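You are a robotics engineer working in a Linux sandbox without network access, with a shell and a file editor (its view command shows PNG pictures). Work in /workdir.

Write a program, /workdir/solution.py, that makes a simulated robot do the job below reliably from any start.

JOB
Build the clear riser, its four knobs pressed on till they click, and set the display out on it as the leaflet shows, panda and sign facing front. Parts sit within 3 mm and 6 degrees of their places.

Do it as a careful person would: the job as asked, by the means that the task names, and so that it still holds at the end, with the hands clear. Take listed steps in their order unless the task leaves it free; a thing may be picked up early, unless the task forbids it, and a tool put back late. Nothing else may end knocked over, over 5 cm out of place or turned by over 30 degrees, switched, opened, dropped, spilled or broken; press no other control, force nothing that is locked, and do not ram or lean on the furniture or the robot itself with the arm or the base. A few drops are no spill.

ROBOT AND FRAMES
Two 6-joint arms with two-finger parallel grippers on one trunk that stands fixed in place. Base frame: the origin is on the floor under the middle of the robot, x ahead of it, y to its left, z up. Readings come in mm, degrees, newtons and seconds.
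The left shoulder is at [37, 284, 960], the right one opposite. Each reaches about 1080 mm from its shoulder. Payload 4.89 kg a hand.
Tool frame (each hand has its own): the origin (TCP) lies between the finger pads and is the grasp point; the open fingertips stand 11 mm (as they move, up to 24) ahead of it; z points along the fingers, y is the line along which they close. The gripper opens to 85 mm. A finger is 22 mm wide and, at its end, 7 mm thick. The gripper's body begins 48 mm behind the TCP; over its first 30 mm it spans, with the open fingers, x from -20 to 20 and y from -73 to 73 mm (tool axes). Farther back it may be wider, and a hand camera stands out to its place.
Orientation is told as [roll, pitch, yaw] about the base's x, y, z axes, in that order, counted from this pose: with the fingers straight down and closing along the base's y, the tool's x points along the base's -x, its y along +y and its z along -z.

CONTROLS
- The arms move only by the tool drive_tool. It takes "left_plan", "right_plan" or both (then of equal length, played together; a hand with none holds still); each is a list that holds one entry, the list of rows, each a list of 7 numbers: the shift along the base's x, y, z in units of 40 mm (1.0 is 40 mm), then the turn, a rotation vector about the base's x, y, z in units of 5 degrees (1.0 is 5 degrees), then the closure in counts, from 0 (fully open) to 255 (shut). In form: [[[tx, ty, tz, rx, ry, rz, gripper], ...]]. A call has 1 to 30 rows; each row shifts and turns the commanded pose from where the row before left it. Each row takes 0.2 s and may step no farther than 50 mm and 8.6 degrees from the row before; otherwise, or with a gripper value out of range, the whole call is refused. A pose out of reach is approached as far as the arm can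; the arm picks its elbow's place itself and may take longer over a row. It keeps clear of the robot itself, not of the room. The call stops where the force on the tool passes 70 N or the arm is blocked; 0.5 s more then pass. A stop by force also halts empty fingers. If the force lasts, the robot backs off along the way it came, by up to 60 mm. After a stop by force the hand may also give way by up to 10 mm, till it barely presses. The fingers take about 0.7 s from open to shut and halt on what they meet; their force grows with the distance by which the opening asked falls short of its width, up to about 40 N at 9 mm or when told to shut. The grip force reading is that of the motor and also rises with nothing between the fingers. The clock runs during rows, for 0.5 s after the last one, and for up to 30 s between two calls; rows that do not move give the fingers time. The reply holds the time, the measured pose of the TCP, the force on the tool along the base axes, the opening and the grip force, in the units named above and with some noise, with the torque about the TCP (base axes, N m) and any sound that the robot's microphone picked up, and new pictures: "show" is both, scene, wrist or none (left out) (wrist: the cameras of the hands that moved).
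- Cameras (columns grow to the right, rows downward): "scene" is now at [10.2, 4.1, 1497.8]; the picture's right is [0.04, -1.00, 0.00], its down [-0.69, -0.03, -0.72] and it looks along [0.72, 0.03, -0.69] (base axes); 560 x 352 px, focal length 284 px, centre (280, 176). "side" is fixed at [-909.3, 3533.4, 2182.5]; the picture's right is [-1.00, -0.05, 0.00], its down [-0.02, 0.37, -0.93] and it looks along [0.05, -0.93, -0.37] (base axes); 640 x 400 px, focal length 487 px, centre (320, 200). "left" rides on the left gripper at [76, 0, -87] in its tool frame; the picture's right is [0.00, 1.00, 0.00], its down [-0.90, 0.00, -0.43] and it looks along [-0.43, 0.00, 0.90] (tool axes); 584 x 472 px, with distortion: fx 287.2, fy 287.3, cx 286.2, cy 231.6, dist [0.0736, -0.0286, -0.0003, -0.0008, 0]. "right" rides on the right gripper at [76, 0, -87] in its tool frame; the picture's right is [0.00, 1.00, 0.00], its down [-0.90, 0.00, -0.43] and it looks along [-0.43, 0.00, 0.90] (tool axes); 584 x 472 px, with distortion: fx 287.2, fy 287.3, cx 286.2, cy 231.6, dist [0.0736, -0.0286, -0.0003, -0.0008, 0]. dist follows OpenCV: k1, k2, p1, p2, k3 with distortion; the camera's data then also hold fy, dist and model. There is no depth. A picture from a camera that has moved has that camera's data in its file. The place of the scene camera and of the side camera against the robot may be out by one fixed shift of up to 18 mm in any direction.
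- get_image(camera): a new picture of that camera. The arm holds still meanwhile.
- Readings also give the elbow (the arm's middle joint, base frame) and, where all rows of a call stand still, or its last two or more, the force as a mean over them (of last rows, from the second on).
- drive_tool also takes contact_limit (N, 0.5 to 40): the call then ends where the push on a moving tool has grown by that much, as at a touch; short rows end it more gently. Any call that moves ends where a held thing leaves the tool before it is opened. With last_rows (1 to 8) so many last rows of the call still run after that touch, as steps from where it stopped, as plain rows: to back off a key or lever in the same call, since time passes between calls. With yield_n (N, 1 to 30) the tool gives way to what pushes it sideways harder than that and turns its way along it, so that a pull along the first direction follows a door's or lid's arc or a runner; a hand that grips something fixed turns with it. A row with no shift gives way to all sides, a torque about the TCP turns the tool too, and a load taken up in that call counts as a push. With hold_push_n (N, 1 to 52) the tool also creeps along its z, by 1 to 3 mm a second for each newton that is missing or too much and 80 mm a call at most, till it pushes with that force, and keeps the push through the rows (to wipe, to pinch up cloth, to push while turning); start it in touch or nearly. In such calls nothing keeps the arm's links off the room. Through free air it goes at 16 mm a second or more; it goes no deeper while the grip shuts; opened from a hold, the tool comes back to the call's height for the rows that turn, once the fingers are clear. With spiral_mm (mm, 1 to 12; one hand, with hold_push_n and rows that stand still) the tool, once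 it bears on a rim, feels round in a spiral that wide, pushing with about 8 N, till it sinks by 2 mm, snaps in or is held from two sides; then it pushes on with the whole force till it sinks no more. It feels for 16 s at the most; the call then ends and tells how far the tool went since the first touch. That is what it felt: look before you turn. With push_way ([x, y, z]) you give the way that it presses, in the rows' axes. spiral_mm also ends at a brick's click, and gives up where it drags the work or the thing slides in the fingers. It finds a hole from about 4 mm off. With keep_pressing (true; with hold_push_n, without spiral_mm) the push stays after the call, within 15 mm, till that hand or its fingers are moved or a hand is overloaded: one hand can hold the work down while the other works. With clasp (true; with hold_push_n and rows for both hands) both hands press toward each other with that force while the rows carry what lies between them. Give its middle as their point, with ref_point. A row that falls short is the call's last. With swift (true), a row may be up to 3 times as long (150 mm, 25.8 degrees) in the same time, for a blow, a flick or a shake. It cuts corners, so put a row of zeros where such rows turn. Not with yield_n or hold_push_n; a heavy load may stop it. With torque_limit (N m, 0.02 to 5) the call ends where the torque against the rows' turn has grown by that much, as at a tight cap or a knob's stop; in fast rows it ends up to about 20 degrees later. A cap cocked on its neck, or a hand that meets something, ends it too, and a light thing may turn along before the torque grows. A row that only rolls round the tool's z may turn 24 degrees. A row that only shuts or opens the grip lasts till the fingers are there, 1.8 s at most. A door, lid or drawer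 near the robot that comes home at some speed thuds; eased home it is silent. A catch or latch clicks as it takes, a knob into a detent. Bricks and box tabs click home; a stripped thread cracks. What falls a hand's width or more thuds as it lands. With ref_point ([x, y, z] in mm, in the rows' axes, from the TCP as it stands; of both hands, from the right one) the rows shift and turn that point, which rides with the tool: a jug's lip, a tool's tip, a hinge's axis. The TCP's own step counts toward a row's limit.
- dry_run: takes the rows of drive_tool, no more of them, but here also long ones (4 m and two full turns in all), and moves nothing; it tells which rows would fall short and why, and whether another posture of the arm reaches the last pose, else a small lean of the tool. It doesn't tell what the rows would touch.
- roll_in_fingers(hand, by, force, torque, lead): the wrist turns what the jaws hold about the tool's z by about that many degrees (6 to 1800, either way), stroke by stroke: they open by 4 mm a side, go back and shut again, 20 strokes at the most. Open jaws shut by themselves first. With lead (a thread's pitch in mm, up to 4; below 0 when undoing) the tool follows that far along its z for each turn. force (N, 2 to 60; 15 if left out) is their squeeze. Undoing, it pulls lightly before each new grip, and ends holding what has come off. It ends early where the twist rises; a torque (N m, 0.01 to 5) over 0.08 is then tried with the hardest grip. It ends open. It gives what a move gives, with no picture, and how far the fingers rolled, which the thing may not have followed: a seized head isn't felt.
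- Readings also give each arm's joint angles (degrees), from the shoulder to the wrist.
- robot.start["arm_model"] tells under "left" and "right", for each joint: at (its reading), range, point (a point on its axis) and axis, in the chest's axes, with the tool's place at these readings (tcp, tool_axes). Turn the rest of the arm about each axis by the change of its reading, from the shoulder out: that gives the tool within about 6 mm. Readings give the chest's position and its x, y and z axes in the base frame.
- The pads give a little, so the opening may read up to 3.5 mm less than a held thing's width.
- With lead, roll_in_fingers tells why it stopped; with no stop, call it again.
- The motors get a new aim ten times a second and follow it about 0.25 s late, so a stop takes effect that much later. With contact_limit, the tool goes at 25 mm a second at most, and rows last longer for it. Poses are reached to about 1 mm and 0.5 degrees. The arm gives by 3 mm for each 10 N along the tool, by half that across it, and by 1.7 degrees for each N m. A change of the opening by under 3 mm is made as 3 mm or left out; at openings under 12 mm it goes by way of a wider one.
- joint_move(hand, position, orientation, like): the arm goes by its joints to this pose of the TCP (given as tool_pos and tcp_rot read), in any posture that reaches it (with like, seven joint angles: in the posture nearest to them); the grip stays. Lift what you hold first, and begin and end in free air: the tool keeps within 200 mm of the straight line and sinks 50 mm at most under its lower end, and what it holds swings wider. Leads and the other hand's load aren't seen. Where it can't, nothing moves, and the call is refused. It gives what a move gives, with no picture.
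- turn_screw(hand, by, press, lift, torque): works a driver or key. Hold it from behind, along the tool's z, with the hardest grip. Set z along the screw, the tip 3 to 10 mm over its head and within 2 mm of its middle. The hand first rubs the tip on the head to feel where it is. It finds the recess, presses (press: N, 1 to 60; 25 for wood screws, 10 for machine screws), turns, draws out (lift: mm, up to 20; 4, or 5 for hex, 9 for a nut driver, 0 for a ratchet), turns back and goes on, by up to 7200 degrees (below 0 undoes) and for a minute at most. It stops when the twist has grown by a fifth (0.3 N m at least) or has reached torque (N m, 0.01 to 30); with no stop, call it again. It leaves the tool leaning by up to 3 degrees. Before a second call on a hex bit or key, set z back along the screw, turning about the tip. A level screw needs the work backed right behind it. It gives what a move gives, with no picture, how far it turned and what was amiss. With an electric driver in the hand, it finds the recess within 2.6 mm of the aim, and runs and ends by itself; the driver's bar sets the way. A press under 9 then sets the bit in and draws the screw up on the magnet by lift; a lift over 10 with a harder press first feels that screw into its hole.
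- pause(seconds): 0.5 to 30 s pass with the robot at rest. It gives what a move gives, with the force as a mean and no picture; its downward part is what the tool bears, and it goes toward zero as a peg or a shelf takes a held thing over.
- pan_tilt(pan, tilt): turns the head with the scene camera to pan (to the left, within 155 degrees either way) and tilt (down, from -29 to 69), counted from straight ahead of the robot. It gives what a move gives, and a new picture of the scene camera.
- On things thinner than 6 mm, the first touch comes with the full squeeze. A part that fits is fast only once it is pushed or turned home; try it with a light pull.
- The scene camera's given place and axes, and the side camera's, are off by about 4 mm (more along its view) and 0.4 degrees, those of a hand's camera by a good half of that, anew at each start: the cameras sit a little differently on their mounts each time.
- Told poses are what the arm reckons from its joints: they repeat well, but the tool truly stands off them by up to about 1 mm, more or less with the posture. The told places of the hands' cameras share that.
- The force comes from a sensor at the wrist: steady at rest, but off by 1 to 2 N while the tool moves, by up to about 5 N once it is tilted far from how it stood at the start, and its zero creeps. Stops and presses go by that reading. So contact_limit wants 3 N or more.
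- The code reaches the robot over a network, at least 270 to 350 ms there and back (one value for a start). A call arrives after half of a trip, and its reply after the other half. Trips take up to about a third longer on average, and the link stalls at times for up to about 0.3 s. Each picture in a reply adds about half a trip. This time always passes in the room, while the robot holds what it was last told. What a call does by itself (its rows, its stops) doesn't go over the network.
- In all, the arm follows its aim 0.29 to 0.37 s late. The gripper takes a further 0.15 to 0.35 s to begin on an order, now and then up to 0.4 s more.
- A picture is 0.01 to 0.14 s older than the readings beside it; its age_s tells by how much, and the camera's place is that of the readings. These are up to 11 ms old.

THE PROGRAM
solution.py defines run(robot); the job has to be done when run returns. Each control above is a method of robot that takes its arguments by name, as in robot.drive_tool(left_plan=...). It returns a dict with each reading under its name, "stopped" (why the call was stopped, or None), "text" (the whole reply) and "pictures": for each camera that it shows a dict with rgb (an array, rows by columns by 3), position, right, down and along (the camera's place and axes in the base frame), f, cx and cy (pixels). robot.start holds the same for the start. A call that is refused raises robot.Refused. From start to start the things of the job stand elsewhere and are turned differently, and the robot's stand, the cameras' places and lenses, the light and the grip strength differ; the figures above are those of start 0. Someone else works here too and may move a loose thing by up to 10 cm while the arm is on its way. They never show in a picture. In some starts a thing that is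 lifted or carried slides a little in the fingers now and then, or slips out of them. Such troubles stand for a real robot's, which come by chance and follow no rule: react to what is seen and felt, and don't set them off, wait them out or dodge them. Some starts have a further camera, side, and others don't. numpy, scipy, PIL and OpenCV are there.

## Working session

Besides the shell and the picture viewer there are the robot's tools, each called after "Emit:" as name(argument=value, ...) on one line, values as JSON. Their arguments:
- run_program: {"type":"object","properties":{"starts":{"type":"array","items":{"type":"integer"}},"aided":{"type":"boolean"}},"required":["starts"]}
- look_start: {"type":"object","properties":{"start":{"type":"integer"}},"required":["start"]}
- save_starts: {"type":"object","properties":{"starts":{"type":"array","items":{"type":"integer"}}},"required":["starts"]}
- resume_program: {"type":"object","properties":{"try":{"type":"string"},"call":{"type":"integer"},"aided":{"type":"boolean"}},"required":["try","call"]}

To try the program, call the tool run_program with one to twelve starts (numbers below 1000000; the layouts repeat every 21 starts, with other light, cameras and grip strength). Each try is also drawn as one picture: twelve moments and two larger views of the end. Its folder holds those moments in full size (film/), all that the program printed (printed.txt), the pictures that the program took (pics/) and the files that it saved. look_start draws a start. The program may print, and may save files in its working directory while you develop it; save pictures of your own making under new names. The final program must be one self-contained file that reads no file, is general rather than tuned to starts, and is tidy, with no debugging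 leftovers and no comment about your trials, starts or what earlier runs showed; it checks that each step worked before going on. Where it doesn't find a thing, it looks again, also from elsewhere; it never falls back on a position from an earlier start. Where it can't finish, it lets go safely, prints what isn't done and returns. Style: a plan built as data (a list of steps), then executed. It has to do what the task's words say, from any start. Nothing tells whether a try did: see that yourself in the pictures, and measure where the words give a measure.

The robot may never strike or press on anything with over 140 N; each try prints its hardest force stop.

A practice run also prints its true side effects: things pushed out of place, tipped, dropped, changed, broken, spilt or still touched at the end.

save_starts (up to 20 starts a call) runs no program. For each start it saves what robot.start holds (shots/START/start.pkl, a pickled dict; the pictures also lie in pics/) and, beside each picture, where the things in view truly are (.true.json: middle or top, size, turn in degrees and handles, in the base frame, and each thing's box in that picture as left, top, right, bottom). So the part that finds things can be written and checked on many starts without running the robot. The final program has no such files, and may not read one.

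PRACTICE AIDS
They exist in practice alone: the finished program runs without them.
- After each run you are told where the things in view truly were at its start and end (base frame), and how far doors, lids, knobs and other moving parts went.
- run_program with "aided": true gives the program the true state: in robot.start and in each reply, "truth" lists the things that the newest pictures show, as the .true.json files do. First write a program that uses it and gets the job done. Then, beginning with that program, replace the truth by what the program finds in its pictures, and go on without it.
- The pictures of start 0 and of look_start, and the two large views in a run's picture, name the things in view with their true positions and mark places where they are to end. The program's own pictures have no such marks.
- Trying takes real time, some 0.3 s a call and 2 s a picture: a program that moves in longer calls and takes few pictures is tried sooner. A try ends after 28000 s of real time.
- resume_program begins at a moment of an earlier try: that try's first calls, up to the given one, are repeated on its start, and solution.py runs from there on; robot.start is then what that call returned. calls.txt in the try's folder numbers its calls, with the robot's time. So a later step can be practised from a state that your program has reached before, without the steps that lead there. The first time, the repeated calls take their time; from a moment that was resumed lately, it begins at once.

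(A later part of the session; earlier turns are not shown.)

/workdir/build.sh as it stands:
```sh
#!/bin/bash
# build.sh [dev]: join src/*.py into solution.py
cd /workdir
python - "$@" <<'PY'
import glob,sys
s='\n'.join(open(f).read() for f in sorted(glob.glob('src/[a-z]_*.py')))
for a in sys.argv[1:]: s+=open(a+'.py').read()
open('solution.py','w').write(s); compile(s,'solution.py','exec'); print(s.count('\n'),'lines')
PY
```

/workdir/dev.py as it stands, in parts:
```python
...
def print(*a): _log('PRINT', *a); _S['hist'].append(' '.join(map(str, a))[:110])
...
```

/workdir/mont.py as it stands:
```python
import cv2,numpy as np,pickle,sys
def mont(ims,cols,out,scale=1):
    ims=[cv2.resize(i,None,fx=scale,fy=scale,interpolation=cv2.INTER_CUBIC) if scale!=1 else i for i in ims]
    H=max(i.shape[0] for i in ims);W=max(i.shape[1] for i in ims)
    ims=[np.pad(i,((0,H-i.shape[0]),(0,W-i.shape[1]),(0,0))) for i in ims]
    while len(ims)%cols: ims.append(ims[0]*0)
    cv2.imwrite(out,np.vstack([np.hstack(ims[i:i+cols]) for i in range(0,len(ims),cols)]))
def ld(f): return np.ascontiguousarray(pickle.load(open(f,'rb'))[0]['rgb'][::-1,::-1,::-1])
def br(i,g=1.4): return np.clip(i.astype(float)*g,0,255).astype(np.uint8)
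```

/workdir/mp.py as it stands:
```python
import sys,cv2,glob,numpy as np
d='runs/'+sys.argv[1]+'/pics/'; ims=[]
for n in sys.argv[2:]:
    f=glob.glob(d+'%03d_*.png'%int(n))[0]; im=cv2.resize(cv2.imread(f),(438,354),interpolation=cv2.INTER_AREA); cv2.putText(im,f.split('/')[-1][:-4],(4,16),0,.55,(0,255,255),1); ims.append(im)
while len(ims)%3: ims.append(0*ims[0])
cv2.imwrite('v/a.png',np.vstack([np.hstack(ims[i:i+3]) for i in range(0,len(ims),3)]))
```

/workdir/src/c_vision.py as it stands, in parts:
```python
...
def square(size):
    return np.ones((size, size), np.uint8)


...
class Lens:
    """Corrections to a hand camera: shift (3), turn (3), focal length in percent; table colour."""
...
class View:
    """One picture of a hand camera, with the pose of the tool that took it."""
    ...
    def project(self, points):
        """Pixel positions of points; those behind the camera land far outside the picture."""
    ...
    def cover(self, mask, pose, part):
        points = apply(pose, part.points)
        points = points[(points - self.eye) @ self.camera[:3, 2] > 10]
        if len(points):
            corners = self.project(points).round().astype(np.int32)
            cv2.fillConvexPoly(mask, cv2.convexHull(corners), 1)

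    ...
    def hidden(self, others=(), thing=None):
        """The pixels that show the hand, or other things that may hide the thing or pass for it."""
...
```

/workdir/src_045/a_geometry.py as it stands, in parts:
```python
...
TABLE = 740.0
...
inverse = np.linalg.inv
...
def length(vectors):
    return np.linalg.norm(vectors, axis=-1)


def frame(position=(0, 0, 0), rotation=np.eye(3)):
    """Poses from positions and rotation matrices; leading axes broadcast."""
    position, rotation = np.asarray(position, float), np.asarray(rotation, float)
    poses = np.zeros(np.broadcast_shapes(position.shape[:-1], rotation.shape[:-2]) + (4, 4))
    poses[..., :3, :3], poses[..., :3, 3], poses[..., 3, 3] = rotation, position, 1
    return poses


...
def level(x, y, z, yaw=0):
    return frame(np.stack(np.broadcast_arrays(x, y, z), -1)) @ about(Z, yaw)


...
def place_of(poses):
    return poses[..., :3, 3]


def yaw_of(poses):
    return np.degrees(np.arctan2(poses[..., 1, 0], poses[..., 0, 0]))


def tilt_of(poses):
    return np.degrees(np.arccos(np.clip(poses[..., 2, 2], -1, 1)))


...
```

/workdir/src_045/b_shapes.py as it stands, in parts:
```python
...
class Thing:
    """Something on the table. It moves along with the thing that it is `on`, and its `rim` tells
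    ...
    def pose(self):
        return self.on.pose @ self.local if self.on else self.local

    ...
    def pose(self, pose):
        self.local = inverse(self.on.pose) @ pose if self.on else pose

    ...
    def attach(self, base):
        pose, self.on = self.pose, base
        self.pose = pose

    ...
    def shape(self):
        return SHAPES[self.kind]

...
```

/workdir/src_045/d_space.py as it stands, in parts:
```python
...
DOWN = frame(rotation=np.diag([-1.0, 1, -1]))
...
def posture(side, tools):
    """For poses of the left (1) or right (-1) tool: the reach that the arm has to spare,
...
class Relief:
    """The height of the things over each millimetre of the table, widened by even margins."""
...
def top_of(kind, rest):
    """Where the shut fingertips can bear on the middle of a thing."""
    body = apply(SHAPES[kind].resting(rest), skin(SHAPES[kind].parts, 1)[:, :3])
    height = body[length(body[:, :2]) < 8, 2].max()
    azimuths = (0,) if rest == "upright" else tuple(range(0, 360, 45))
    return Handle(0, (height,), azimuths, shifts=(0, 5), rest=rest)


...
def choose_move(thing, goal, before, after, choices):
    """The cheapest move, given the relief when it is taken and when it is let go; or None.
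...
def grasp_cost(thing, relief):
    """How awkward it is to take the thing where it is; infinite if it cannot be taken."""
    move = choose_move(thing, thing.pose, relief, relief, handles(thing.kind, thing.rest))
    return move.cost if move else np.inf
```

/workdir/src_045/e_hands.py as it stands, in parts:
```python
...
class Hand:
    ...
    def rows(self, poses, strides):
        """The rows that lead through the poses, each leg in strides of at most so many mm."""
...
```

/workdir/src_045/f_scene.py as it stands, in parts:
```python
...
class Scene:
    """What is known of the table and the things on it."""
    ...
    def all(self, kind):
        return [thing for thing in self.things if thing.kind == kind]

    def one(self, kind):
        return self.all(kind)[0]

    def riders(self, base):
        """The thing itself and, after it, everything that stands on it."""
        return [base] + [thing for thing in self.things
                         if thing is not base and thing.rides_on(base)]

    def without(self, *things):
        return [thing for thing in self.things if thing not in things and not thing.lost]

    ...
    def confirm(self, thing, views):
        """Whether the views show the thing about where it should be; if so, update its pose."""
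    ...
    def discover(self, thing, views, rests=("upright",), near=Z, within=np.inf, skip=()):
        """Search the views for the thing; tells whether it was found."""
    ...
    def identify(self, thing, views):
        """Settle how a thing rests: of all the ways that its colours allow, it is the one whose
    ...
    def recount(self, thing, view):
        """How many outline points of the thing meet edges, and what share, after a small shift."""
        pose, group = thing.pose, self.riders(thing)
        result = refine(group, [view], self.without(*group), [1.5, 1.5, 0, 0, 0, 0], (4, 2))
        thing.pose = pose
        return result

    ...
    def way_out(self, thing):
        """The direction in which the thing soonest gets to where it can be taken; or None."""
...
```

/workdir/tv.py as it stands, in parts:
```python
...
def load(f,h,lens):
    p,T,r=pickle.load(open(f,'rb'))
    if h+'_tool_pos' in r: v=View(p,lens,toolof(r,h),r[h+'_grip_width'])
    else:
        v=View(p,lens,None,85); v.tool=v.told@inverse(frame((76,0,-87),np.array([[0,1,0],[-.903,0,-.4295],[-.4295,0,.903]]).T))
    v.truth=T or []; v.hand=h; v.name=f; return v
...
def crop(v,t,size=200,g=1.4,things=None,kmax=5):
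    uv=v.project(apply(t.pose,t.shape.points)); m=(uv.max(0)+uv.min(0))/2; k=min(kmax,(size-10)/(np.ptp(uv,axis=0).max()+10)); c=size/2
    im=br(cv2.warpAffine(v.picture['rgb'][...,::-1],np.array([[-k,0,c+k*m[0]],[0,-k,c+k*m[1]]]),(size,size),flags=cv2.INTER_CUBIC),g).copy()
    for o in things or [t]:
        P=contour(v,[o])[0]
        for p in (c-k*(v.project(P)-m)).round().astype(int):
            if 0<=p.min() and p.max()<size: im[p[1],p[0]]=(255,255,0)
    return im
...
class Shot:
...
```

```bash
cd /workdir && sed -n 1,300p src/c_vision.py
```

```text
# -------------------------------------------------------------------------------------- vision

# Ranges of hue, saturation and value, in a picture balanced so that the table is (1, 1, 1).
COLOURS = {
    "table": ((-60, 300), (0, 0.14), (0.4, 1.7)),
    "wood": ((22, 37), (0.33, 0.8), (0.25, 1.9)),
    "yellow": ((38, 58), (0.4, 1), (0.5, 9)),
    "orange": ((9, 27), (0.55, 1), (0.5, 9)),
    "blue": ((205, 238), (0.28, 1), (0.25, 9)),
    "green": ((140, 200), (0.14, 1), (0.08, 0.9)),
    "red": ((-14, 12), (0.4, 1), (0.15, 1.4)),
    "foil": ((105, 153), (0.55, 1), (0.1, 9)),
    "lawn": ((58, 110), (0.3, 1), (0.12, 1.3)),
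    "purple": ((-75, 20), (0.13, 0.6), (0.15, 1.1)),
    "brass": ((34, 60), (0.45, 1), (0.15, 9)),
    "rim": ((18, 42), (0.25, 1), (0.5, 9)),
    "paper": ((25, 70), (0.055, 0.32), (0.5, 9)),
    "label": ((25, 60), (0.15, 0.62), (0.4, 9)),
    "glare": ((-60, 300), (0, 0.2), (1.5, 9)),
    "black": ((-60, 300), (0, 1), (0, 0.4)),
    "gleam": ((-60, 300), (0, 0.4), (0.8, 9)),
    "line": ((-60, 300), (0, 0.5), (0.5, 9)),
}
BITS = {name: 1 << i for i, name in enumerate(COLOURS)}
HIDDEN = 1 << len(COLOURS)


def bits_of(part):
    return sum(BITS[name] for name in part.colour.split())


def square(size):
    return np.ones((size, size), np.uint8)


def backdrop(image, size):
    """The image without its bright streaks and specks that are narrower than so many pixels."""
    return cv2.morphologyEx(image, cv2.MORPH_OPEN, square(size))


@dataclass
class Lens:
    """Corrections to a hand camera: shift (3), turn (3), focal length in percent; table colour."""
    error: np.ndarray = field(default_factory=lambda: np.zeros(7))
    grey: np.ndarray = None


class View:
    """One picture of a hand camera, with the pose of the tool that took it."""

    def __init__(self, picture, lens, tool, opening):
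        self.picture, self.lens, self.tool, self.opening = picture, lens, tool, opening
        self.rgb = cv2.GaussianBlur(picture["rgb"].astype(np.float32), (0, 0), 0.7)
        self.size = np.array(self.rgb.shape[1::-1])
        left, _, right = np.linalg.svd([picture[axis] for axis in ("right", "down", "along")])
        self.told = frame(picture["position"], (left @ right).T)
        self.correct()

    def correct(self):
        self.camera = nudged(self.told, self.lens.error[:6])
        self.eye = place_of(self.camera)

    def project(self, points):
        """Pixel positions of points; those behind the camera land far outside the picture."""
        picture, local = self.picture, (points - self.eye) @ self.camera[:3, :3]
        x, y = (local[..., i] / np.maximum(local[..., 2], 1) for i in (0, 1))
        k1, k2, p1, p2, k3 = picture["dist"]
        r = np.minimum(x * x + y * y, 2)
        gain, zoom = 1 + r * (k1 + r * (k2 + r * k3)), 1 + self.lens.error[6] / 100
        u = (x * gain + 2 * p1 * x * y + p2 * (r + 2 * x * x)) * picture["f"] * zoom
        v = (y * gain + 2 * p2 * x * y + p1 * (r + 2 * y * y)) * picture["fy"] * zoom
        return np.stack([u + picture["cx"] - 0.5, v + picture["cy"] - 0.5], -1)

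    def lookup(self, image, pixels):
        """The nearest pixels' values; what lies outside gets the value of the border."""
        index = np.clip(pixels + 0.5, 0, self.size - 1).astype(np.int32)
        return image[index[..., 1], index[..., 0]]

    def cover(self, mask, pose, part):
        points = apply(pose, part.points)
        points = points[(points - self.eye) @ self.camera[:3, 2] > 10]
        if len(points):
            corners = self.project(points).round().astype(np.int32)
            cv2.fillConvexPoly(mask, cv2.convexHull(corners), 1)

    @cached_property
    def own_hand(self):
        mask = np.zeros(self.rgb.shape[:2], np.uint8)
        mask[[0, -1]] = mask[:, [0, -1]] = 1
        for part in finger_parts(self.opening) + [PALM]:
            self.cover(mask, self.tool, part)
        return mask

    def hidden(self, others=(), thing=None):
        """The pixels that show the hand, or other things that may hide the thing or pass for it."""
        mask = self.own_hand.copy()
        for other in others:
            hides = {"solid": True, "print": True, "line": other.rides_on(thing),
                     "support": thing and thing.shape.radius > 90 and not thing.rides_on(other)}
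            for part in other.shape.parts:
                if hides.get(part.role):
                    self.cover(mask, other.pose, part)
        return cv2.dilate(mask, square(5)) > 0

    def behind(self, other, thing):
        """Whether a small thing stands wholly beyond another one."""
        far, near = (length(apply(item.pose, item.shape.points)[:, :2] - self.eye[:2])
                     for item in (other, thing))
        return other.kind in PORTABLE and far.min() > near.max()

    @cached_property
    def colours(self):
        """For each pixel, the bits of all the colours that it might be."""
        balanced = (self.rgb / self.lens.grey).astype(np.float32)
        hue, saturation, value = cv2.split(cv2.cvtColor(balanced, cv2.COLOR_RGB2HSV))
        grey = balanced.mean(-1)
        also = {"line": grey > 1.1 * backdrop(grey, 7) + 0.02,
                "gleam": grey > 1.3 * backdrop(grey, 13),
                "rim": saturation > backdrop(saturation, 13) + 0.17}
        bits = np.zeros(hue.shape, np.int32)
        for name, (hues, saturations, values) in COLOURS.items():
            match = ((hue - hues[0]) % 360 <= hues[1] - hues[0]) & also.get(name, True)
            match &= (saturation >= saturations[0]) & (saturation <= saturations[1])
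            match &= (value >= values[0]) & (value <= values[1])
            if name in also:
                match = cv2.dilate(match.astype(np.uint8), square(9 if name == "gleam" else 3)) > 0
            bits[match] |= BITS[name]
        return bits


def table_grid(spacing):
    """Points on the part of the table plane that the arms reach."""
    x, y = np.meshgrid(np.arange(520, 1160, spacing), np.arange(-700, 780, spacing), indexing="ij")
    return np.stack([x, y, np.full(x.shape, TABLE)], -1)


def balance(views):
    """The colour of the table, which fills most of these views of one camera."""
    points = table_grid(10)[10:-12, 30:-30].reshape(-1, 3)
    seen = np.vstack([view.lookup(view.rgb, pixels)[~view.lookup(view.hidden(), pixels)]
                      for view in views for pixels in [view.project(points)]])
    grey = np.median(seen[seen.min(1) > 0.7 * seen.max(1)], axis=0)
    for _ in range(3):
        grey = np.median(seen[(seen / grey).min(1) > 0.88 * (seen / grey).max(1)], axis=0)
    return grey


def table_outline(views):
    """The four corners of the stretch of table top that the views show."""
    points = table_grid(3)
    votes = sum(np.where(view.lookup(view.colours, pixels) & BITS["table"], 1, -1)
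                * ~view.lookup(view.hidden(), pixels)
                for view in views for pixels in [view.project(points)])
    bare = backdrop((votes > 0).astype(np.uint8), 7)
    _, labels, stats, _ = cv2.connectedComponentsWithStats(bare)
    top = points[labels == 1 + stats[1:, cv2.CC_STAT_AREA].argmax()]
    return cv2.boxPoints(cv2.minAreaRect(top[:, :2].astype(np.float32)))


def sky():
    """Directions spread evenly over the upper half of a sphere."""
    height, angle = (np.arange(130) + 0.5) / 130, np.arange(130) * np.pi * (3 - 5 ** 0.5)
    return np.c_[np.c_[np.cos(angle), np.sin(angle)] * np.sqrt(1 - height ** 2)[:, None], height]


SKY = sky()


@cache
def template(shape, rest):
    """The shape resting on level ground: its pose, sample points on its surface and on rings
    around it, their colours, which are on the surface, and their weights from each direction."""
    pose = shape.resting(rest)
    points, normals, bits = shape.samples
    body = apply(pose, shape.points)
    corners = body[ConvexHull(body[:, :2]).vertices] * (1, 1, 0)
    ring = trace(corners, length(corners - np.roll(corners, 1, 0)).sum() / 40)
    outward = np.cross(np.roll(ring, -1, 0) - np.roll(ring, 1, 0), Z)
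    ring += outward / length(outward)[:, None] * (5 + shape.radius / 25)
    ring = np.vstack([ring, ring + min(body[:, 2].max(), 90) * Z]) if shape.solids else ring[:0]
    ways = SKY @ pose[:3, :3]
    weights, ring_weights = (ways @ normals.T).clip(min=0), np.ones((len(ways), len(ring)))
    for part in shape.solids:
        weights *= ~part.crossed(points, ways[:, None], 0, 1e3)
        ring_weights *= ~part.crossed(apply(inverse(pose), ring), ways[:, None], -1e3, 1e3)
    return (pose, np.vstack([apply(pose, points), ring]),
            np.r_[bits, np.full(len(ring), bits_of(shape.parts[0]))],
            np.arange(len(points) + len(ring)) < len(points), np.c_[weights, ring_weights])


class Matcher:
    """Tells how well the colours in some views agree with a shape at rest on given spots.

    The surface has to show its colours, and the rings around it other ones."""

    def __init__(self, thing, views, others, rest):
        self.shape, self.views = thing.shape, views
        self.rest, *self.samples, self.weights = template(thing.shape, rest)
        self.images = [np.where(view.hidden(others, thing), HIDDEN, view.colours) for view in views]

    def tally(self, poses, stride=1):
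        """Summed over the views: how much is in sight and how much of that disagrees,
        each for the surface and for the rings."""
        points, bits, surface = (column[::stride] for column in self.samples)
        world = apply(poses, points).astype(np.float32)
        middle = apply(poses, [points.mean(0)])[..., 0, :]
        groups = np.c_[surface, ~surface] / len(points)
        sight, wrong = np.zeros((2,) + poses.shape[:-2] + (2,))
        for view, image in zip(self.views, self.images):
            way = np.einsum("...i,...ij->...j", view.eye - middle, poses[..., :3, :3])
            found = view.lookup(image, view.project(world))
            weight = self.weights[:, ::stride][(way @ SKY.T).argmax(-1)] * (found != HIDDEN)
            sight += weight @ groups
            wrong += (weight * ((found & bits > 0) != surface)) @ groups
        return sight, wrong

    def score(self, poses, stride=1):
        sight, wrong = self.tally(poses, stride)
        return 0.6 * sight[..., 0] - wrong[..., 0] - wrong[..., 1]

    def likeness(self, pose, least=0.01):
        """The share of the surface that agrees, less what the rings speak against it;
        0 if too little is in sight."""
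        sight, wrong = self.tally(pose)
        return 1 - (wrong[0] + wrong[1]) / sight[0] if sight[0] > least else 0

    def coverage(self, spot):
        """How well the shape's silhouettes and the patches of its colour coincide, from 0 to 1."""
        main, counts = self.shape.parts[0], np.zeros(3)
        for view, image in zip(self.views, self.images):
            drawn = np.zeros(image.shape, np.uint8)
            view.cover(drawn, spot @ self.rest, main)
            patch = cv2.dilate(np.uint8(image & bits_of(main) > 0), square(3))
            window = (cv2.dilate(drawn, square(15)) > 0) & (image != HIDDEN)
            counts += np.bincount((drawn + patch)[window], minlength=3)
        return counts[2] / max(counts[1:].sum(), 1)

    def climb(self, pose, step, turn):
        """The best pose nearby on the same level."""
        while step > 0.4:
            dx, dy, yaw = grid([0, -step, step], [0, -step, step], np.unique([0, -turn, turn]))
            poses = np.vstack([pose[None], pose @ level(dx, dy, 0, yaw)])
            best = self.score(poses).round(9).argmax()
            pose = poses[best]
            if best == 0:
                step, turn = step / 2, turn / 2
        return pose

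    def search(self, spots, allowed, step):
        """The best pose, at any yaw, on a grid of spots; None if the colour is nowhere."""
        main = self.shape.parts[0]
        height = apply(self.rest, main.points)[:, 2].mean()
        hits = sum(view.lookup(image, view.project(spots + height * Z)) & bits_of(main) > 0
                   for view, image in zip(self.views, self.images))
        hits = cv2.GaussianBlur(hits * allowed * 1.0, (0, 0), self.shape.radius / step / 2.5)
        likely = allowed & (hits > 0.15 * hits.max())
        spots = spots[likely][np.argsort(-hits[likely])[:2000]]
        if len(spots) == 0:
            return None
        repeat = self.shape.repeat if abs(self.rest[2, 2]) > 0.99 else 360
        turn = min(np.degrees(step / self.shape.radius) * 1.5, 20) if repeat > 15 else 0
        poses = frame(spots)[:, None] @ about(Z, np.arange(0, repeat, turn or repeat))
        poses = poses.reshape(-1, 4, 4)
        for stride, keep in ((13, 4000), (3, 300), (1, 4)):
            scores = np.concatenate([self.score(poses[i:i + 5000], stride)
                                     for i in range(0, len(poses), 5000)])
            poses = poses[np.argsort(-scores)[:keep]]
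        return max((self.climb(pose, step / 2, turn / 2) for pose in poses), key=self.score)


def contour(view, things):
    """Points on the outlines of the things as the view sees them, the outlines' normals in the
    picture, and which of the points are on printed lines."""
    found = []
    for thing in things:
        eye = apply(inverse(thing.pose), [view.eye])[0]
        for part in thing.shape.parts:
            if part.role in ("clear", "floor"):
                continue
            first, second = part.silhouette(eye)
            ray = (first + second) / 2 - eye
            spans = view.picture["f"] * length(np.cross(second - first, ray)) / length(ray) ** 2
            edge, share = spread_over(spans, np.clip(spans.sum() / 150, 2.5, 8))
            way = (second - first)[edge]
            points = first[edge] + share * way
            found.append((apply(thing.pose, points),
                          apply(thing.pose, points + way / length(way)[:, None]),
                          np.full(len(points), part.role == "line")))
    points, onward, is_line = (np.concatenate(column) for column in zip(*found))
    seen = np.ones(len(points), bool)
    for thing in things:
        local = apply(inverse(thing.pose), np.vstack([view.eye, points]))
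        for solid in thing.shape.solids:
            seen &= ~solid.crossed(local[0], local[1:] - local[0], 0, 1)
    way = view.project(onward[seen]) - view.project(points[seen])
    return points[seen], way[:, ::-1] * (1, -1) / (length(way)[:, None] + 1e-9), is_line[seen]


def edges(view, things, hidden, reach):
```

```bash
cd /workdir && sed -n 40,70p tv.py; cat > cl.py <<'E'
"""views from a clean run's pics, with the state of a logged run of the same start"""
from tv import *
import json
CAM=frame((76,0,-87),np.array([[0,1,0],[-.903,0,-.4295],[-.4295,0,.903]]).T)
def cview(run,n,lenses,opening=85.3):
    f=glob.glob('runs/%s/pics/%03d_*.png'%(run,n))[0]; p=json.load(open(f[:-3]+'json')); p['rgb']=cv2.imread(f)[...,::-1].copy()
    v=View(p,lenses[f.split('_')[-1][0]],None,opening); v.tool=v.told@inverse(CAM); v.n=n; return v
def state(f):
    d=pickle.load(open(glob.glob(f)[0],'rb')); sc=Scene(); sc.sides=d['sides']
    sc.things=[Thing(k,p) for k,p,*_ in d['things']]
    for t,(k,p,on,rest,lost,(rim,meas,seats)) in zip(sc.things,d['things']):
        if on is not None: t.attach(sc.things[on])
        t.rim,t.measured,t.lost=rim,meas,lost
    return sc,{h:Lens(*v) for h,v in d['lenses'].items()},d
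E
cat > t66.py <<'E'
from cl import *
sc,L,d=state('runs/046_start134/p067*')
R='045_start134'; V=lambda *ns:[cview(R,n,L) for n in ns]
pl=sc.one('plinth'); pl.measured=False; pl.pose=frame((1,2,0))@pl.pose; print(sc.confirm(pl,[cview(R,n,L,11) for n in (273,275)]),place_of(pl.pose)); pl.measured=True
print([place_of(k.pose) for k in sc.all('knob')])
k=min(sc.all('knob'),key=lambda k:length(k.centre-(960,260,749)))
print('277',sc.confirm(k,[cview(R,277,L,35)]),place_of(k.pose), place_of(cview(R,277,L).tool))
last=k.centre*(1,1,0)+TABLE*Z; k.lost=True
print(sc.discover(k,V(286,288,290),k.shape.rests,last,220),k.rest,place_of(k.pose),k.on and k.on.kind)
k.lost=False; vs=V(292,294,297,299)
print(sc.identify(k,vs),k.rest,place_of(k.pose),k.on and k.on.kind)
for v in vs: print(sc.recount(k,v))
cv2.imwrite('v/a.png',np.hstack([crop(v,k,250) for v in vs]))
import os
for n in range(300,700):
    if glob.glob('runs/%s/pics/%03d_*.png'%(R,n)):
        v=cview(R,n,L); e=v.eye; a=v.camera[:3,2]; print(n,(e+a*(749-e[2])/a[2])[:2].round().astype(int).tolist(),int((749-e[2])/a[2]),end=' | ')
E
python t66.py
```

```text
        s.view=View(d['picture'],Lens(d['error'],d['grey']),d['tool'],d['opening'])
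        s.scene=Scene(); s.scene.sides=d['sides']
        T=[Thing(k,p,lost=l) for k,p,o,r,l,pl in d['things']]
        for t,e in zip(T,d['things']): t.attach(T[e[2]] if e[2] is not None else None); t.rim,t.measured=e[5][:2] if e[5] else (0,False)
        s.scene.things=s.things=T; s.held=T[d['held']] if d['held'] is not None else None
def shots(run,*nums): return [Shot(glob.glob(f'/workdir/runs/{run}/p{n:03d}_*.pkl')[0]) for n in nums]
def sheet(S,cols=3,out='v/a.png',k=1,marks=True,g=1.3):
    ims=[]
    for s in S:
        im=draw(s.view,[t for t in s.things if not t.lost] if marks else [],g=g,k=k); cv2.putText(im,s.name.split('runs/')[1][:-4],(4,14),0,.45,(0,255,255)); ims.append(im)
    mont(ims,cols,out)
True [807.9  48.5 740. ]
[array([837.8, 346.3, 740. ]), array([791.8, 288.7, 740. ]), array([960.8, 260.2, 740. ]), array([770.4, 415.3, 740. ])]
277 True [960.5 260.1 740. ] [961.  260.3 877.7]
True upright [932.8 198.4 740. ] None
True upright [932.9 198.1 740. ] None
(np.int64(31), np.float64(0.9117647058823529))
(np.int64(27), np.float64(0.8181818181818182))
(np.int64(11), np.float64(0.3142857142857143))
(np.int64(27), np.float64(0.7941176470588235))
307 [931, 202] 320 | 309 [929, 196] 319 | 311 [932, 193] 319 | 313 [745, 478] 464 | 315 [1011, 421] 487 | 317 [850, 147] 474 | 321 [859, -451] 467 | 323 [1008, -199] 486 | 325 [741, -82] 460 | 327 [702, -409] 314 | 330 [704, -432] 315 | 333 [691, -172] 218 | 335 [748, -170] 230 | 338 [737, -115] 209 | 340 [685, -93] 237 | 343 [921, -410] 315 | 346 [920, -420] 314 | 349 [629, -531] 154 | 351 [623, -531] 154 | 354 [623, -534] 154 | 356 [628, -535] 154 | 359 [702, -130] 314 | 362 [705, -151] 315 | 365 [663, -540] 153 | 367 [658, -541] 153 | 369 [659, -546] 152 | 372 [663, -548] 153 | 375 [663, -538] 152 | 377 [659, -542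] 154 | 379 [658, -546] 153 | 381 [663, -548] 152 | 384 [662, -542] 154 | 386 [657, -542] 153 | 389 [660, -546] 153 | 391 [663, -549] 152 | 394 [843, -164] 315 | 397 [922, -152] 314 | 400 [854, 107] 300 | 402 [1015, 121] 311 | 404 [1006, 249] 291 | 407 [815, 296] 309 | 414 [930, 201] 319 | 417 [929, 195] 319 | 419 [934, 192] 320 | 421 [745, 477] 463 | 423 [1012, 418] 487 | 425 [846, 150] 473 | 428 [858, -452] 467 | 430 [1010, -201] 485 | 432 [738, -82] 460 | 434 [703, -411] 315 | 437 [704, -431] 314 | 440 [921, -409] 314 | 444 [921, -422] 314 | 447 [702, -130] 315 | 450 [702, -151] 315 | 453 [692, -537] 154 | 455 [688, -536] 154 | 457 [687, -540] 154 | 459 [692, -541] 153 | 463 [667, -534] 155 | 465 [664, -535] 154 | 467 [664, -539] 154 | 469 [669, -539] 155 | 472 [764, -532] 154 | 474 [759, -535] 154 | 476 [760, -538] 154 | 478 [764, -539] 154 | 481 [842, -165] 315 | 485 [920, -152] 314 | 488 [854, 106] 301 | 490 [1015, 121] 312 | 492 [1005, 249] 289 | 494 [815, 296] 310 | 504 [847, 116] 319 | 506 [1018, 142] 312 | 508 [1000, 263] 274 | 510 [822, 316] 310 | 520 [845, 107] 323 | 522 [1028, 136] 311 | 524 [1012, 258] 276 | 526 [820, 311] 311 | 535 [845, 110] 322 | 537 [1028, 134] 311 | 539 [1011, 259] 276 | 542 [821, 311] 309 | 551 [844, 107] 324 | 553 [1027, 135] 310 | 555 [1012, 257] 276 | 557 [821, 311] 309 | 567 [844, 106] 324 | 569 [1027, 134] 310 | 571 [1013, 258] 277 | 573 [820, 310] 311 | 583 [844, 106] 322 | 585 [1029, 135] 311 | 587 [1013, 256] 276 | 589 [820, 309] 310 | 598 [844, 106] 323 | 600 [1029, 135] 310 | 602 [1013, 256] 276 | 604 [819, 308] 309 | 614 [844, 106] 323 | 616 [1029, 134] 311 | 618 [1014, 253] 276 | 620 [818, 309] 311 | 629 [845, 104] 324 | 632 [1027, 135] 310 | 634 [1014, 256] 276 | 636 [819, 310] 311 | 645 [843, 104] 323 | 647 [1028, 134] 309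 | 649 [1014, 256] 277 | 651 [819, 309] 311 | 661 [843, 104] 324 | 663 [1031, 130] 312 | 665 [1012, 254] 275 | 667 [819, 307] 309 | 676 [843, 101] 324 | 678 [1029, 130] 311 | 680 [1012, 252] 275 | 682 [818, 306] 310 | 692 [842, 101] 326 | 694 [1029, 130] 311 | 696 [1013, 251] 275 | 698 [818, 306] 310 | 
```

```bash
cd /workdir && cat rs.py; cat > t67.py <<'E'
from cl import *
sc,L,d=state('runs/046_start134/p067*')
R='045_start134'; V=lambda *ns:[cview(R,n,L) for n in ns]
pl=sc.one('plinth'); pl.pose=level(807.9,48.5,740,yaw_of(pl.pose))
k=min(sc.all('knob'),key=lambda k:length(k.centre-(960,260,749))); k.pose=level(932.9,198.1,740)
rel=Relief(sc.without(k)); print('leaflet',place_of(sc.one('leaflet').pose),yaw_of(sc.one('leaflet').pose),'rack',place_of(sc.one('rack').pose),yaw_of(sc.one('rack').pose))
print('grasp',grasp_cost(k,rel),'way',sc.way_out(k))
m=choose_move(k,k.pose,rel,rel,[top_of('knob','upright')]); T=k.pose@m.grasp; print('touch',m.side,m.cost,place_of(T),T[:3,:3].T.round(2).tolist(),posture(m.side,T)[:2],tilt_of(T@DOWN))
last=k.centre*(1,1,0)+TABLE*Z; k.lost=True
for ns in ((307,309,311),(414,417,419),(313,315,317),(400,402,404,407),(488,490,492,494),(692,694,696,698)): print(ns,sc.discover(k,V(*ns),k.shape.rests,last,220),k.rest,place_of(k.pose),k.on and k.on.kind)
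E
python t67.py; python mp.py 045_start134 307 309 311 417 419 696
```

```text
"""rs.py RUN PICTURE [extra ...]: dev build that restores the job's state of that picture; prints the call to resume at"""
import sys,glob,pickle,base64,os,re
run,n=sys.argv[1],int(sys.argv[2]); f=glob.glob(f'/workdir/runs/{run}/p{n:03d}_*.pkl')[0]
d=pickle.load(open(f,'rb'))
st={k:d.get(k) for k in ('things','sides','held','grasp','step','placed','handle','asked','lenses','clicked')}; st['hand']=f[-5]
os.system('./build.sh dev')
open('solution.py','a').write('''
import base64 as _b64
_ST = _pk.loads(_b64.b64decode(%r))
def _restore(robot):
    robot.start = robot.pause(seconds=0.5); job = Job(robot); _S['job'] = job; job.scene.sides = _ST['sides']
    T = job.scene.things = [Thing(k, p, lost=l) for k, p, o, r, l, pl in _ST['things']]
    at = lambda i: None if i is None else T[i]
    for t, e in zip(T, _ST['things']):
        t.attach(at(e[2]))
        if e[5]: t.rim, t.measured, t.seats = *e[5][:2], [Seat(at(b), p, r) for b, p, r in e[5][2]]
        elif t.on: t.rim = {'post': 13, 'sign': 12, 'deck': 15, 'knob': 8.5}.get(t.kind, 14 * ('tin' in t.kind))
    for h in job.hands.values():
        h.lens.error, h.lens.grey = _ST['lenses'][h.name[0]]; h.asked = h.opening
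        if h.name[0] == _ST['hand'] and _ST['held'] is not None:
            h.held, h.grasp, h.asked, h.handle = T[_ST['held']], _ST['grasp'], _ST['asked'], Handle(**_ST['handle'])
    job.placed = {k: T[i] for k, i in (_ST['placed'] or {}).items()}; job.clicked = {T[i] for i in _ST['clicked'] or []}
    return job
def _extra(job, robot): pass
def _run(robot):
    job = _restore(robot)
    if _extra(job, robot): return
    for step in PLAN[[s.title for s in PLAN].index(_ST['step']):]:
        try: job.attempt(step)
        except Failure as f: job.give_up(); print('Stopped', f); return
    print('done')
'''%base64.b64encode(pickle.dumps(st)).decode()+''.join(open(a+'.py').read() for a in sys.argv[3:]))
print('resume at call',d['call'],d['step'])
leaflet [1045.8  339.8  740. ] -90.53127689003779 rack [950.8 392.7 740. ] 73.38429675938387
grasp inf way [0.2 1.  0. ]
touch 1 35.755288450394026 [932.9 223.  780.9] [[-0.0, -0.57, 0.82], [-1.0, 0.0, 0.0], [-0.0, -0.82, -0.57]] (np.float64(51.85816920342336), np.float64(74.71543097171005)) 55.00000000000001
(307, 309, 311) False upright [932.9 198.1 740. ] None
(414, 417, 419) False upright [932.9 198.1 740. ] None
(313, 315, 317) True lying 0 [936.2 190.9 750. ] None
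(400, 402, 404, 407) True lying 0 [932.3 187.1 750. ] None
(488, 490, 492, 494) True lying 0 [933.5 187.3 750. ] None
(692, 694, 696, 698) True lying 0 [943.5 186.7 750. ] None
```

View /workdir/v/a.png

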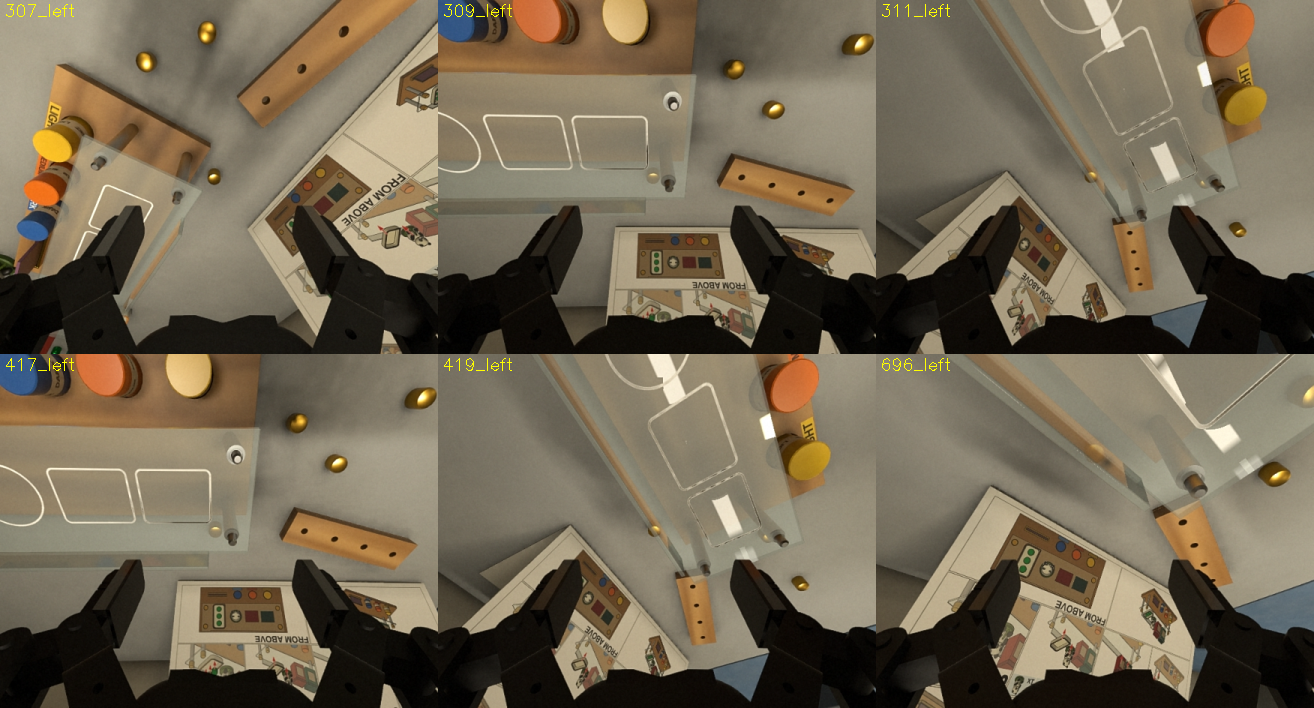

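```bash
cd /workdir && cat ed.py | head -20; cat > t68.py <<'E'
from cl import *
for d in sorted(glob.glob('runs/042_start*'))[:12]:
    fs=sorted(glob.glob(d+'/p*_look_at_ends_*.pkl')); rows=[]
    for f in fs:
        s=Shot(f); deck=s.scene.one('deck'); pl=s.scene.one('plinth')
        if not deck.on: continue
        v=s.view; m=np.zeros(v.rgb.shape[:2],np.uint8); v.cover(m,deck.pose,deck.shape.parts[4]); hid=v.hidden(s.scene.without(deck,pl),pl)
        inn=(cv2.erode(m,square(9))>0)&~hid; out=(cv2.dilate(m,square(41))>0)&~(cv2.dilate(m,square(9))>0)&~hid
        w=np.zeros_like(m); v.cover(w,pl.pose,pl.shape.parts[0]); wood=cv2.erode(w,square(9))>0; tab=~(cv2.dilate(w,square(15))>0)
        b=v.rgb/v.lens.grey
        if min((inn&wood).sum(),(inn&tab).sum())>300: rows.append([np.median(b[k],0) for k in (out&wood,inn&wood,out&tab,inn&tab)])
    r=np.median(rows,0).round(2); print(d[-3:],'wood',r[0].tolist(),'->',r[1].tolist(),'table',r[2].tolist(),'->',r[3].tolist())
E
python t68.py | sed 's/\([0-9]\.[0-9][0-9]\)[0-9]*/\1/g'
```

```text
def sub(f,a,b):
    f=[p for p in __import__('glob').glob('/workdir/src/%s_*.py'%f)][0] if len(f)==1 else f
    s=open(f).read(); assert s.count(a)==1,(f,s.count(a),a); open(f,'w').write(s.replace(a,b))
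def between(f,a,z,b):
    """replace from a up to (not including) z"""
    f=[p for p in __import__('glob').glob('/workdir/src/%s_*.py'%f)][0] if len(f)==1 else f
    s=open(f).read(); assert s.count(a)==1,(f,s.count(a),a); i=s.index(a); j=s.index(z,i+1) if z else len(s); open(f,'w').write(s[:i]+b+s[j:])
121 wood [0.93, 0.72, 0.51] -> [1.02, 0.99, 0.93] table [0.89, 0.91, 0.89] -> [1.05, 1.10, 1.11]
122 wood [1.0, 0.75, 0.52] -> [1.05, 1.00, 0.98] table [0.89, 0.91, 0.89] -> [1.10, 1.14, 1.15]
123 wood [0.94, 0.72, 0.51] -> [1.02, 0.99, 0.93] table [0.87, 0.87, 0.87] -> [1.02, 1.05, 1.05]
124 wood [0.94, 0.74, 0.51] -> [1.02, 0.98, 0.92] table [0.86, 0.86, 0.87] -> [1.02, 1.07, 1.07]
126 wood [0.94, 0.73, 0.51] -> [0.99, 0.94, 0.87] table [0.86, 0.86, 0.86] -> [1.00, 1.04, 1.05]
127 wood [0.92, 0.70, 0.5] -> [1.05, 1.0, 0.93] table [0.87, 0.87, 0.86] -> [1.02, 1.07, 1.08]
128 wood [0.89, 0.68, 0.49] -> [1.01, 0.98, 0.93] table [0.89, 0.88, 0.88] -> [1.02, 1.05, 1.08]
129 wood [0.95, 0.73, 0.51] -> [1.02, 0.99, 0.94] table [0.95, 0.95, 0.94] -> [1.09, 1.12, 1.13]
130 wood [0.97, 0.75, 0.52] -> [1.03, 1.0, 0.95] table [0.94, 0.93, 0.92] -> [1.07, 1.11, 1.11]
131 wood [0.93, 0.69, 0.50] -> [0.99, 0.93, 0.89] table [0.87, 0.87, 0.87] -> [1.02, 1.05, 1.07]
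132 wood [1.02, 0.79, 0.56] -> [1.10, 1.04, 0.99] table [0.89, 0.89, 0.88] -> [1.10, 1.13, 1.14]
133 wood [0.91, 0.68, 0.46] -> [0.99, 0.93, 0.87] table [0.86, 0.86, 0.85] -> [0.99, 1.01, 1.01]
```

```bash
cd /workdir && cat > t69.py <<'E'
from cl import *
sc,L,d=state('runs/046_start134/p067*'); R='045_start134'
v=cview(R,309,L); b=v.rgb/v.lens.grey
def px(p):
    u=v.project(np.array([p]))[0].round().astype(int); w=b[u[1]-6:u[1]+7,u[0]-6:u[0]+7].reshape(-1,3); return np.percentile(w,[5,25,50,75,95],axis=0)
for p in ((933,187,749),(837.8,346.3,749),(791.8,288.7,749)): print(np.round(px(p).astype(float),2).tolist())
# a black thing through the deck: holes, panda
for f in sorted(glob.glob('runs/042_start12[1247]/p*_look_at_ends_*.pkl')):
    s=Shot(f); deck=s.scene.one('deck')
    if not deck.on or len(s.scene.riders(deck))>1: continue
    v=s.view; m=np.zeros(v.rgb.shape[:2],np.uint8); v.cover(m,deck.pose,deck.shape.parts[4]); inn=(cv2.erode(m,square(9))>0)&~v.hidden()
    print(f[9:24],np.round(np.percentile((v.rgb/v.lens.grey)[inn],0.1,axis=0).astype(float),2).tolist(),end=' ')
E
python t69.py
```

```text
[[0.89, 0.87, 0.8], [0.92, 0.9, 0.83], [0.96, 0.96, 0.93], [1.0, 1.02, 1.01], [1.18, 1.11, 1.05]]
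[[0.68, 0.5, 0.13], [0.92, 0.69, 0.2], [1.31, 1.05, 0.44], [1.71, 1.66, 1.22], [1.75, 1.84, 1.79]]
[[0.38, 0.26, 0.03], [0.81, 0.6, 0.16], [1.0, 0.77, 0.25], [1.35, 1.07, 0.35], [1.61, 1.31, 0.49]]
start121/p070_l [0.48, 0.44, 0.38] start121/p071_l [0.43, 0.4, 0.35] start121/p088_l [0.49, 0.31, 0.03] start121/p089_l [0.37, 0.25, 0.02] start122/p070_l [0.5, 0.44, 0.37] start122/p071_l [0.42, 0.37, 0.32] start122/p088_l [0.49, 0.29, 0.02] start122/p089_l [0.33, 0.21, 0.01] start124/p065_l [0.48, 0.43, 0.36] start124/p066_l [0.41, 0.38, 0.34] start124/p083_l [0.57, 0.36, 0.04] start124/p084_l [0.34, 0.23, 0.01] start127/p065_l [0.41, 0.35, 0.29] start127/p066_l [0.41, 0.36, 0.31] start127/p101_l [0.49, 0.29, 0.02] start127/p102_l [0.42, 0.27, 0.02] 
```

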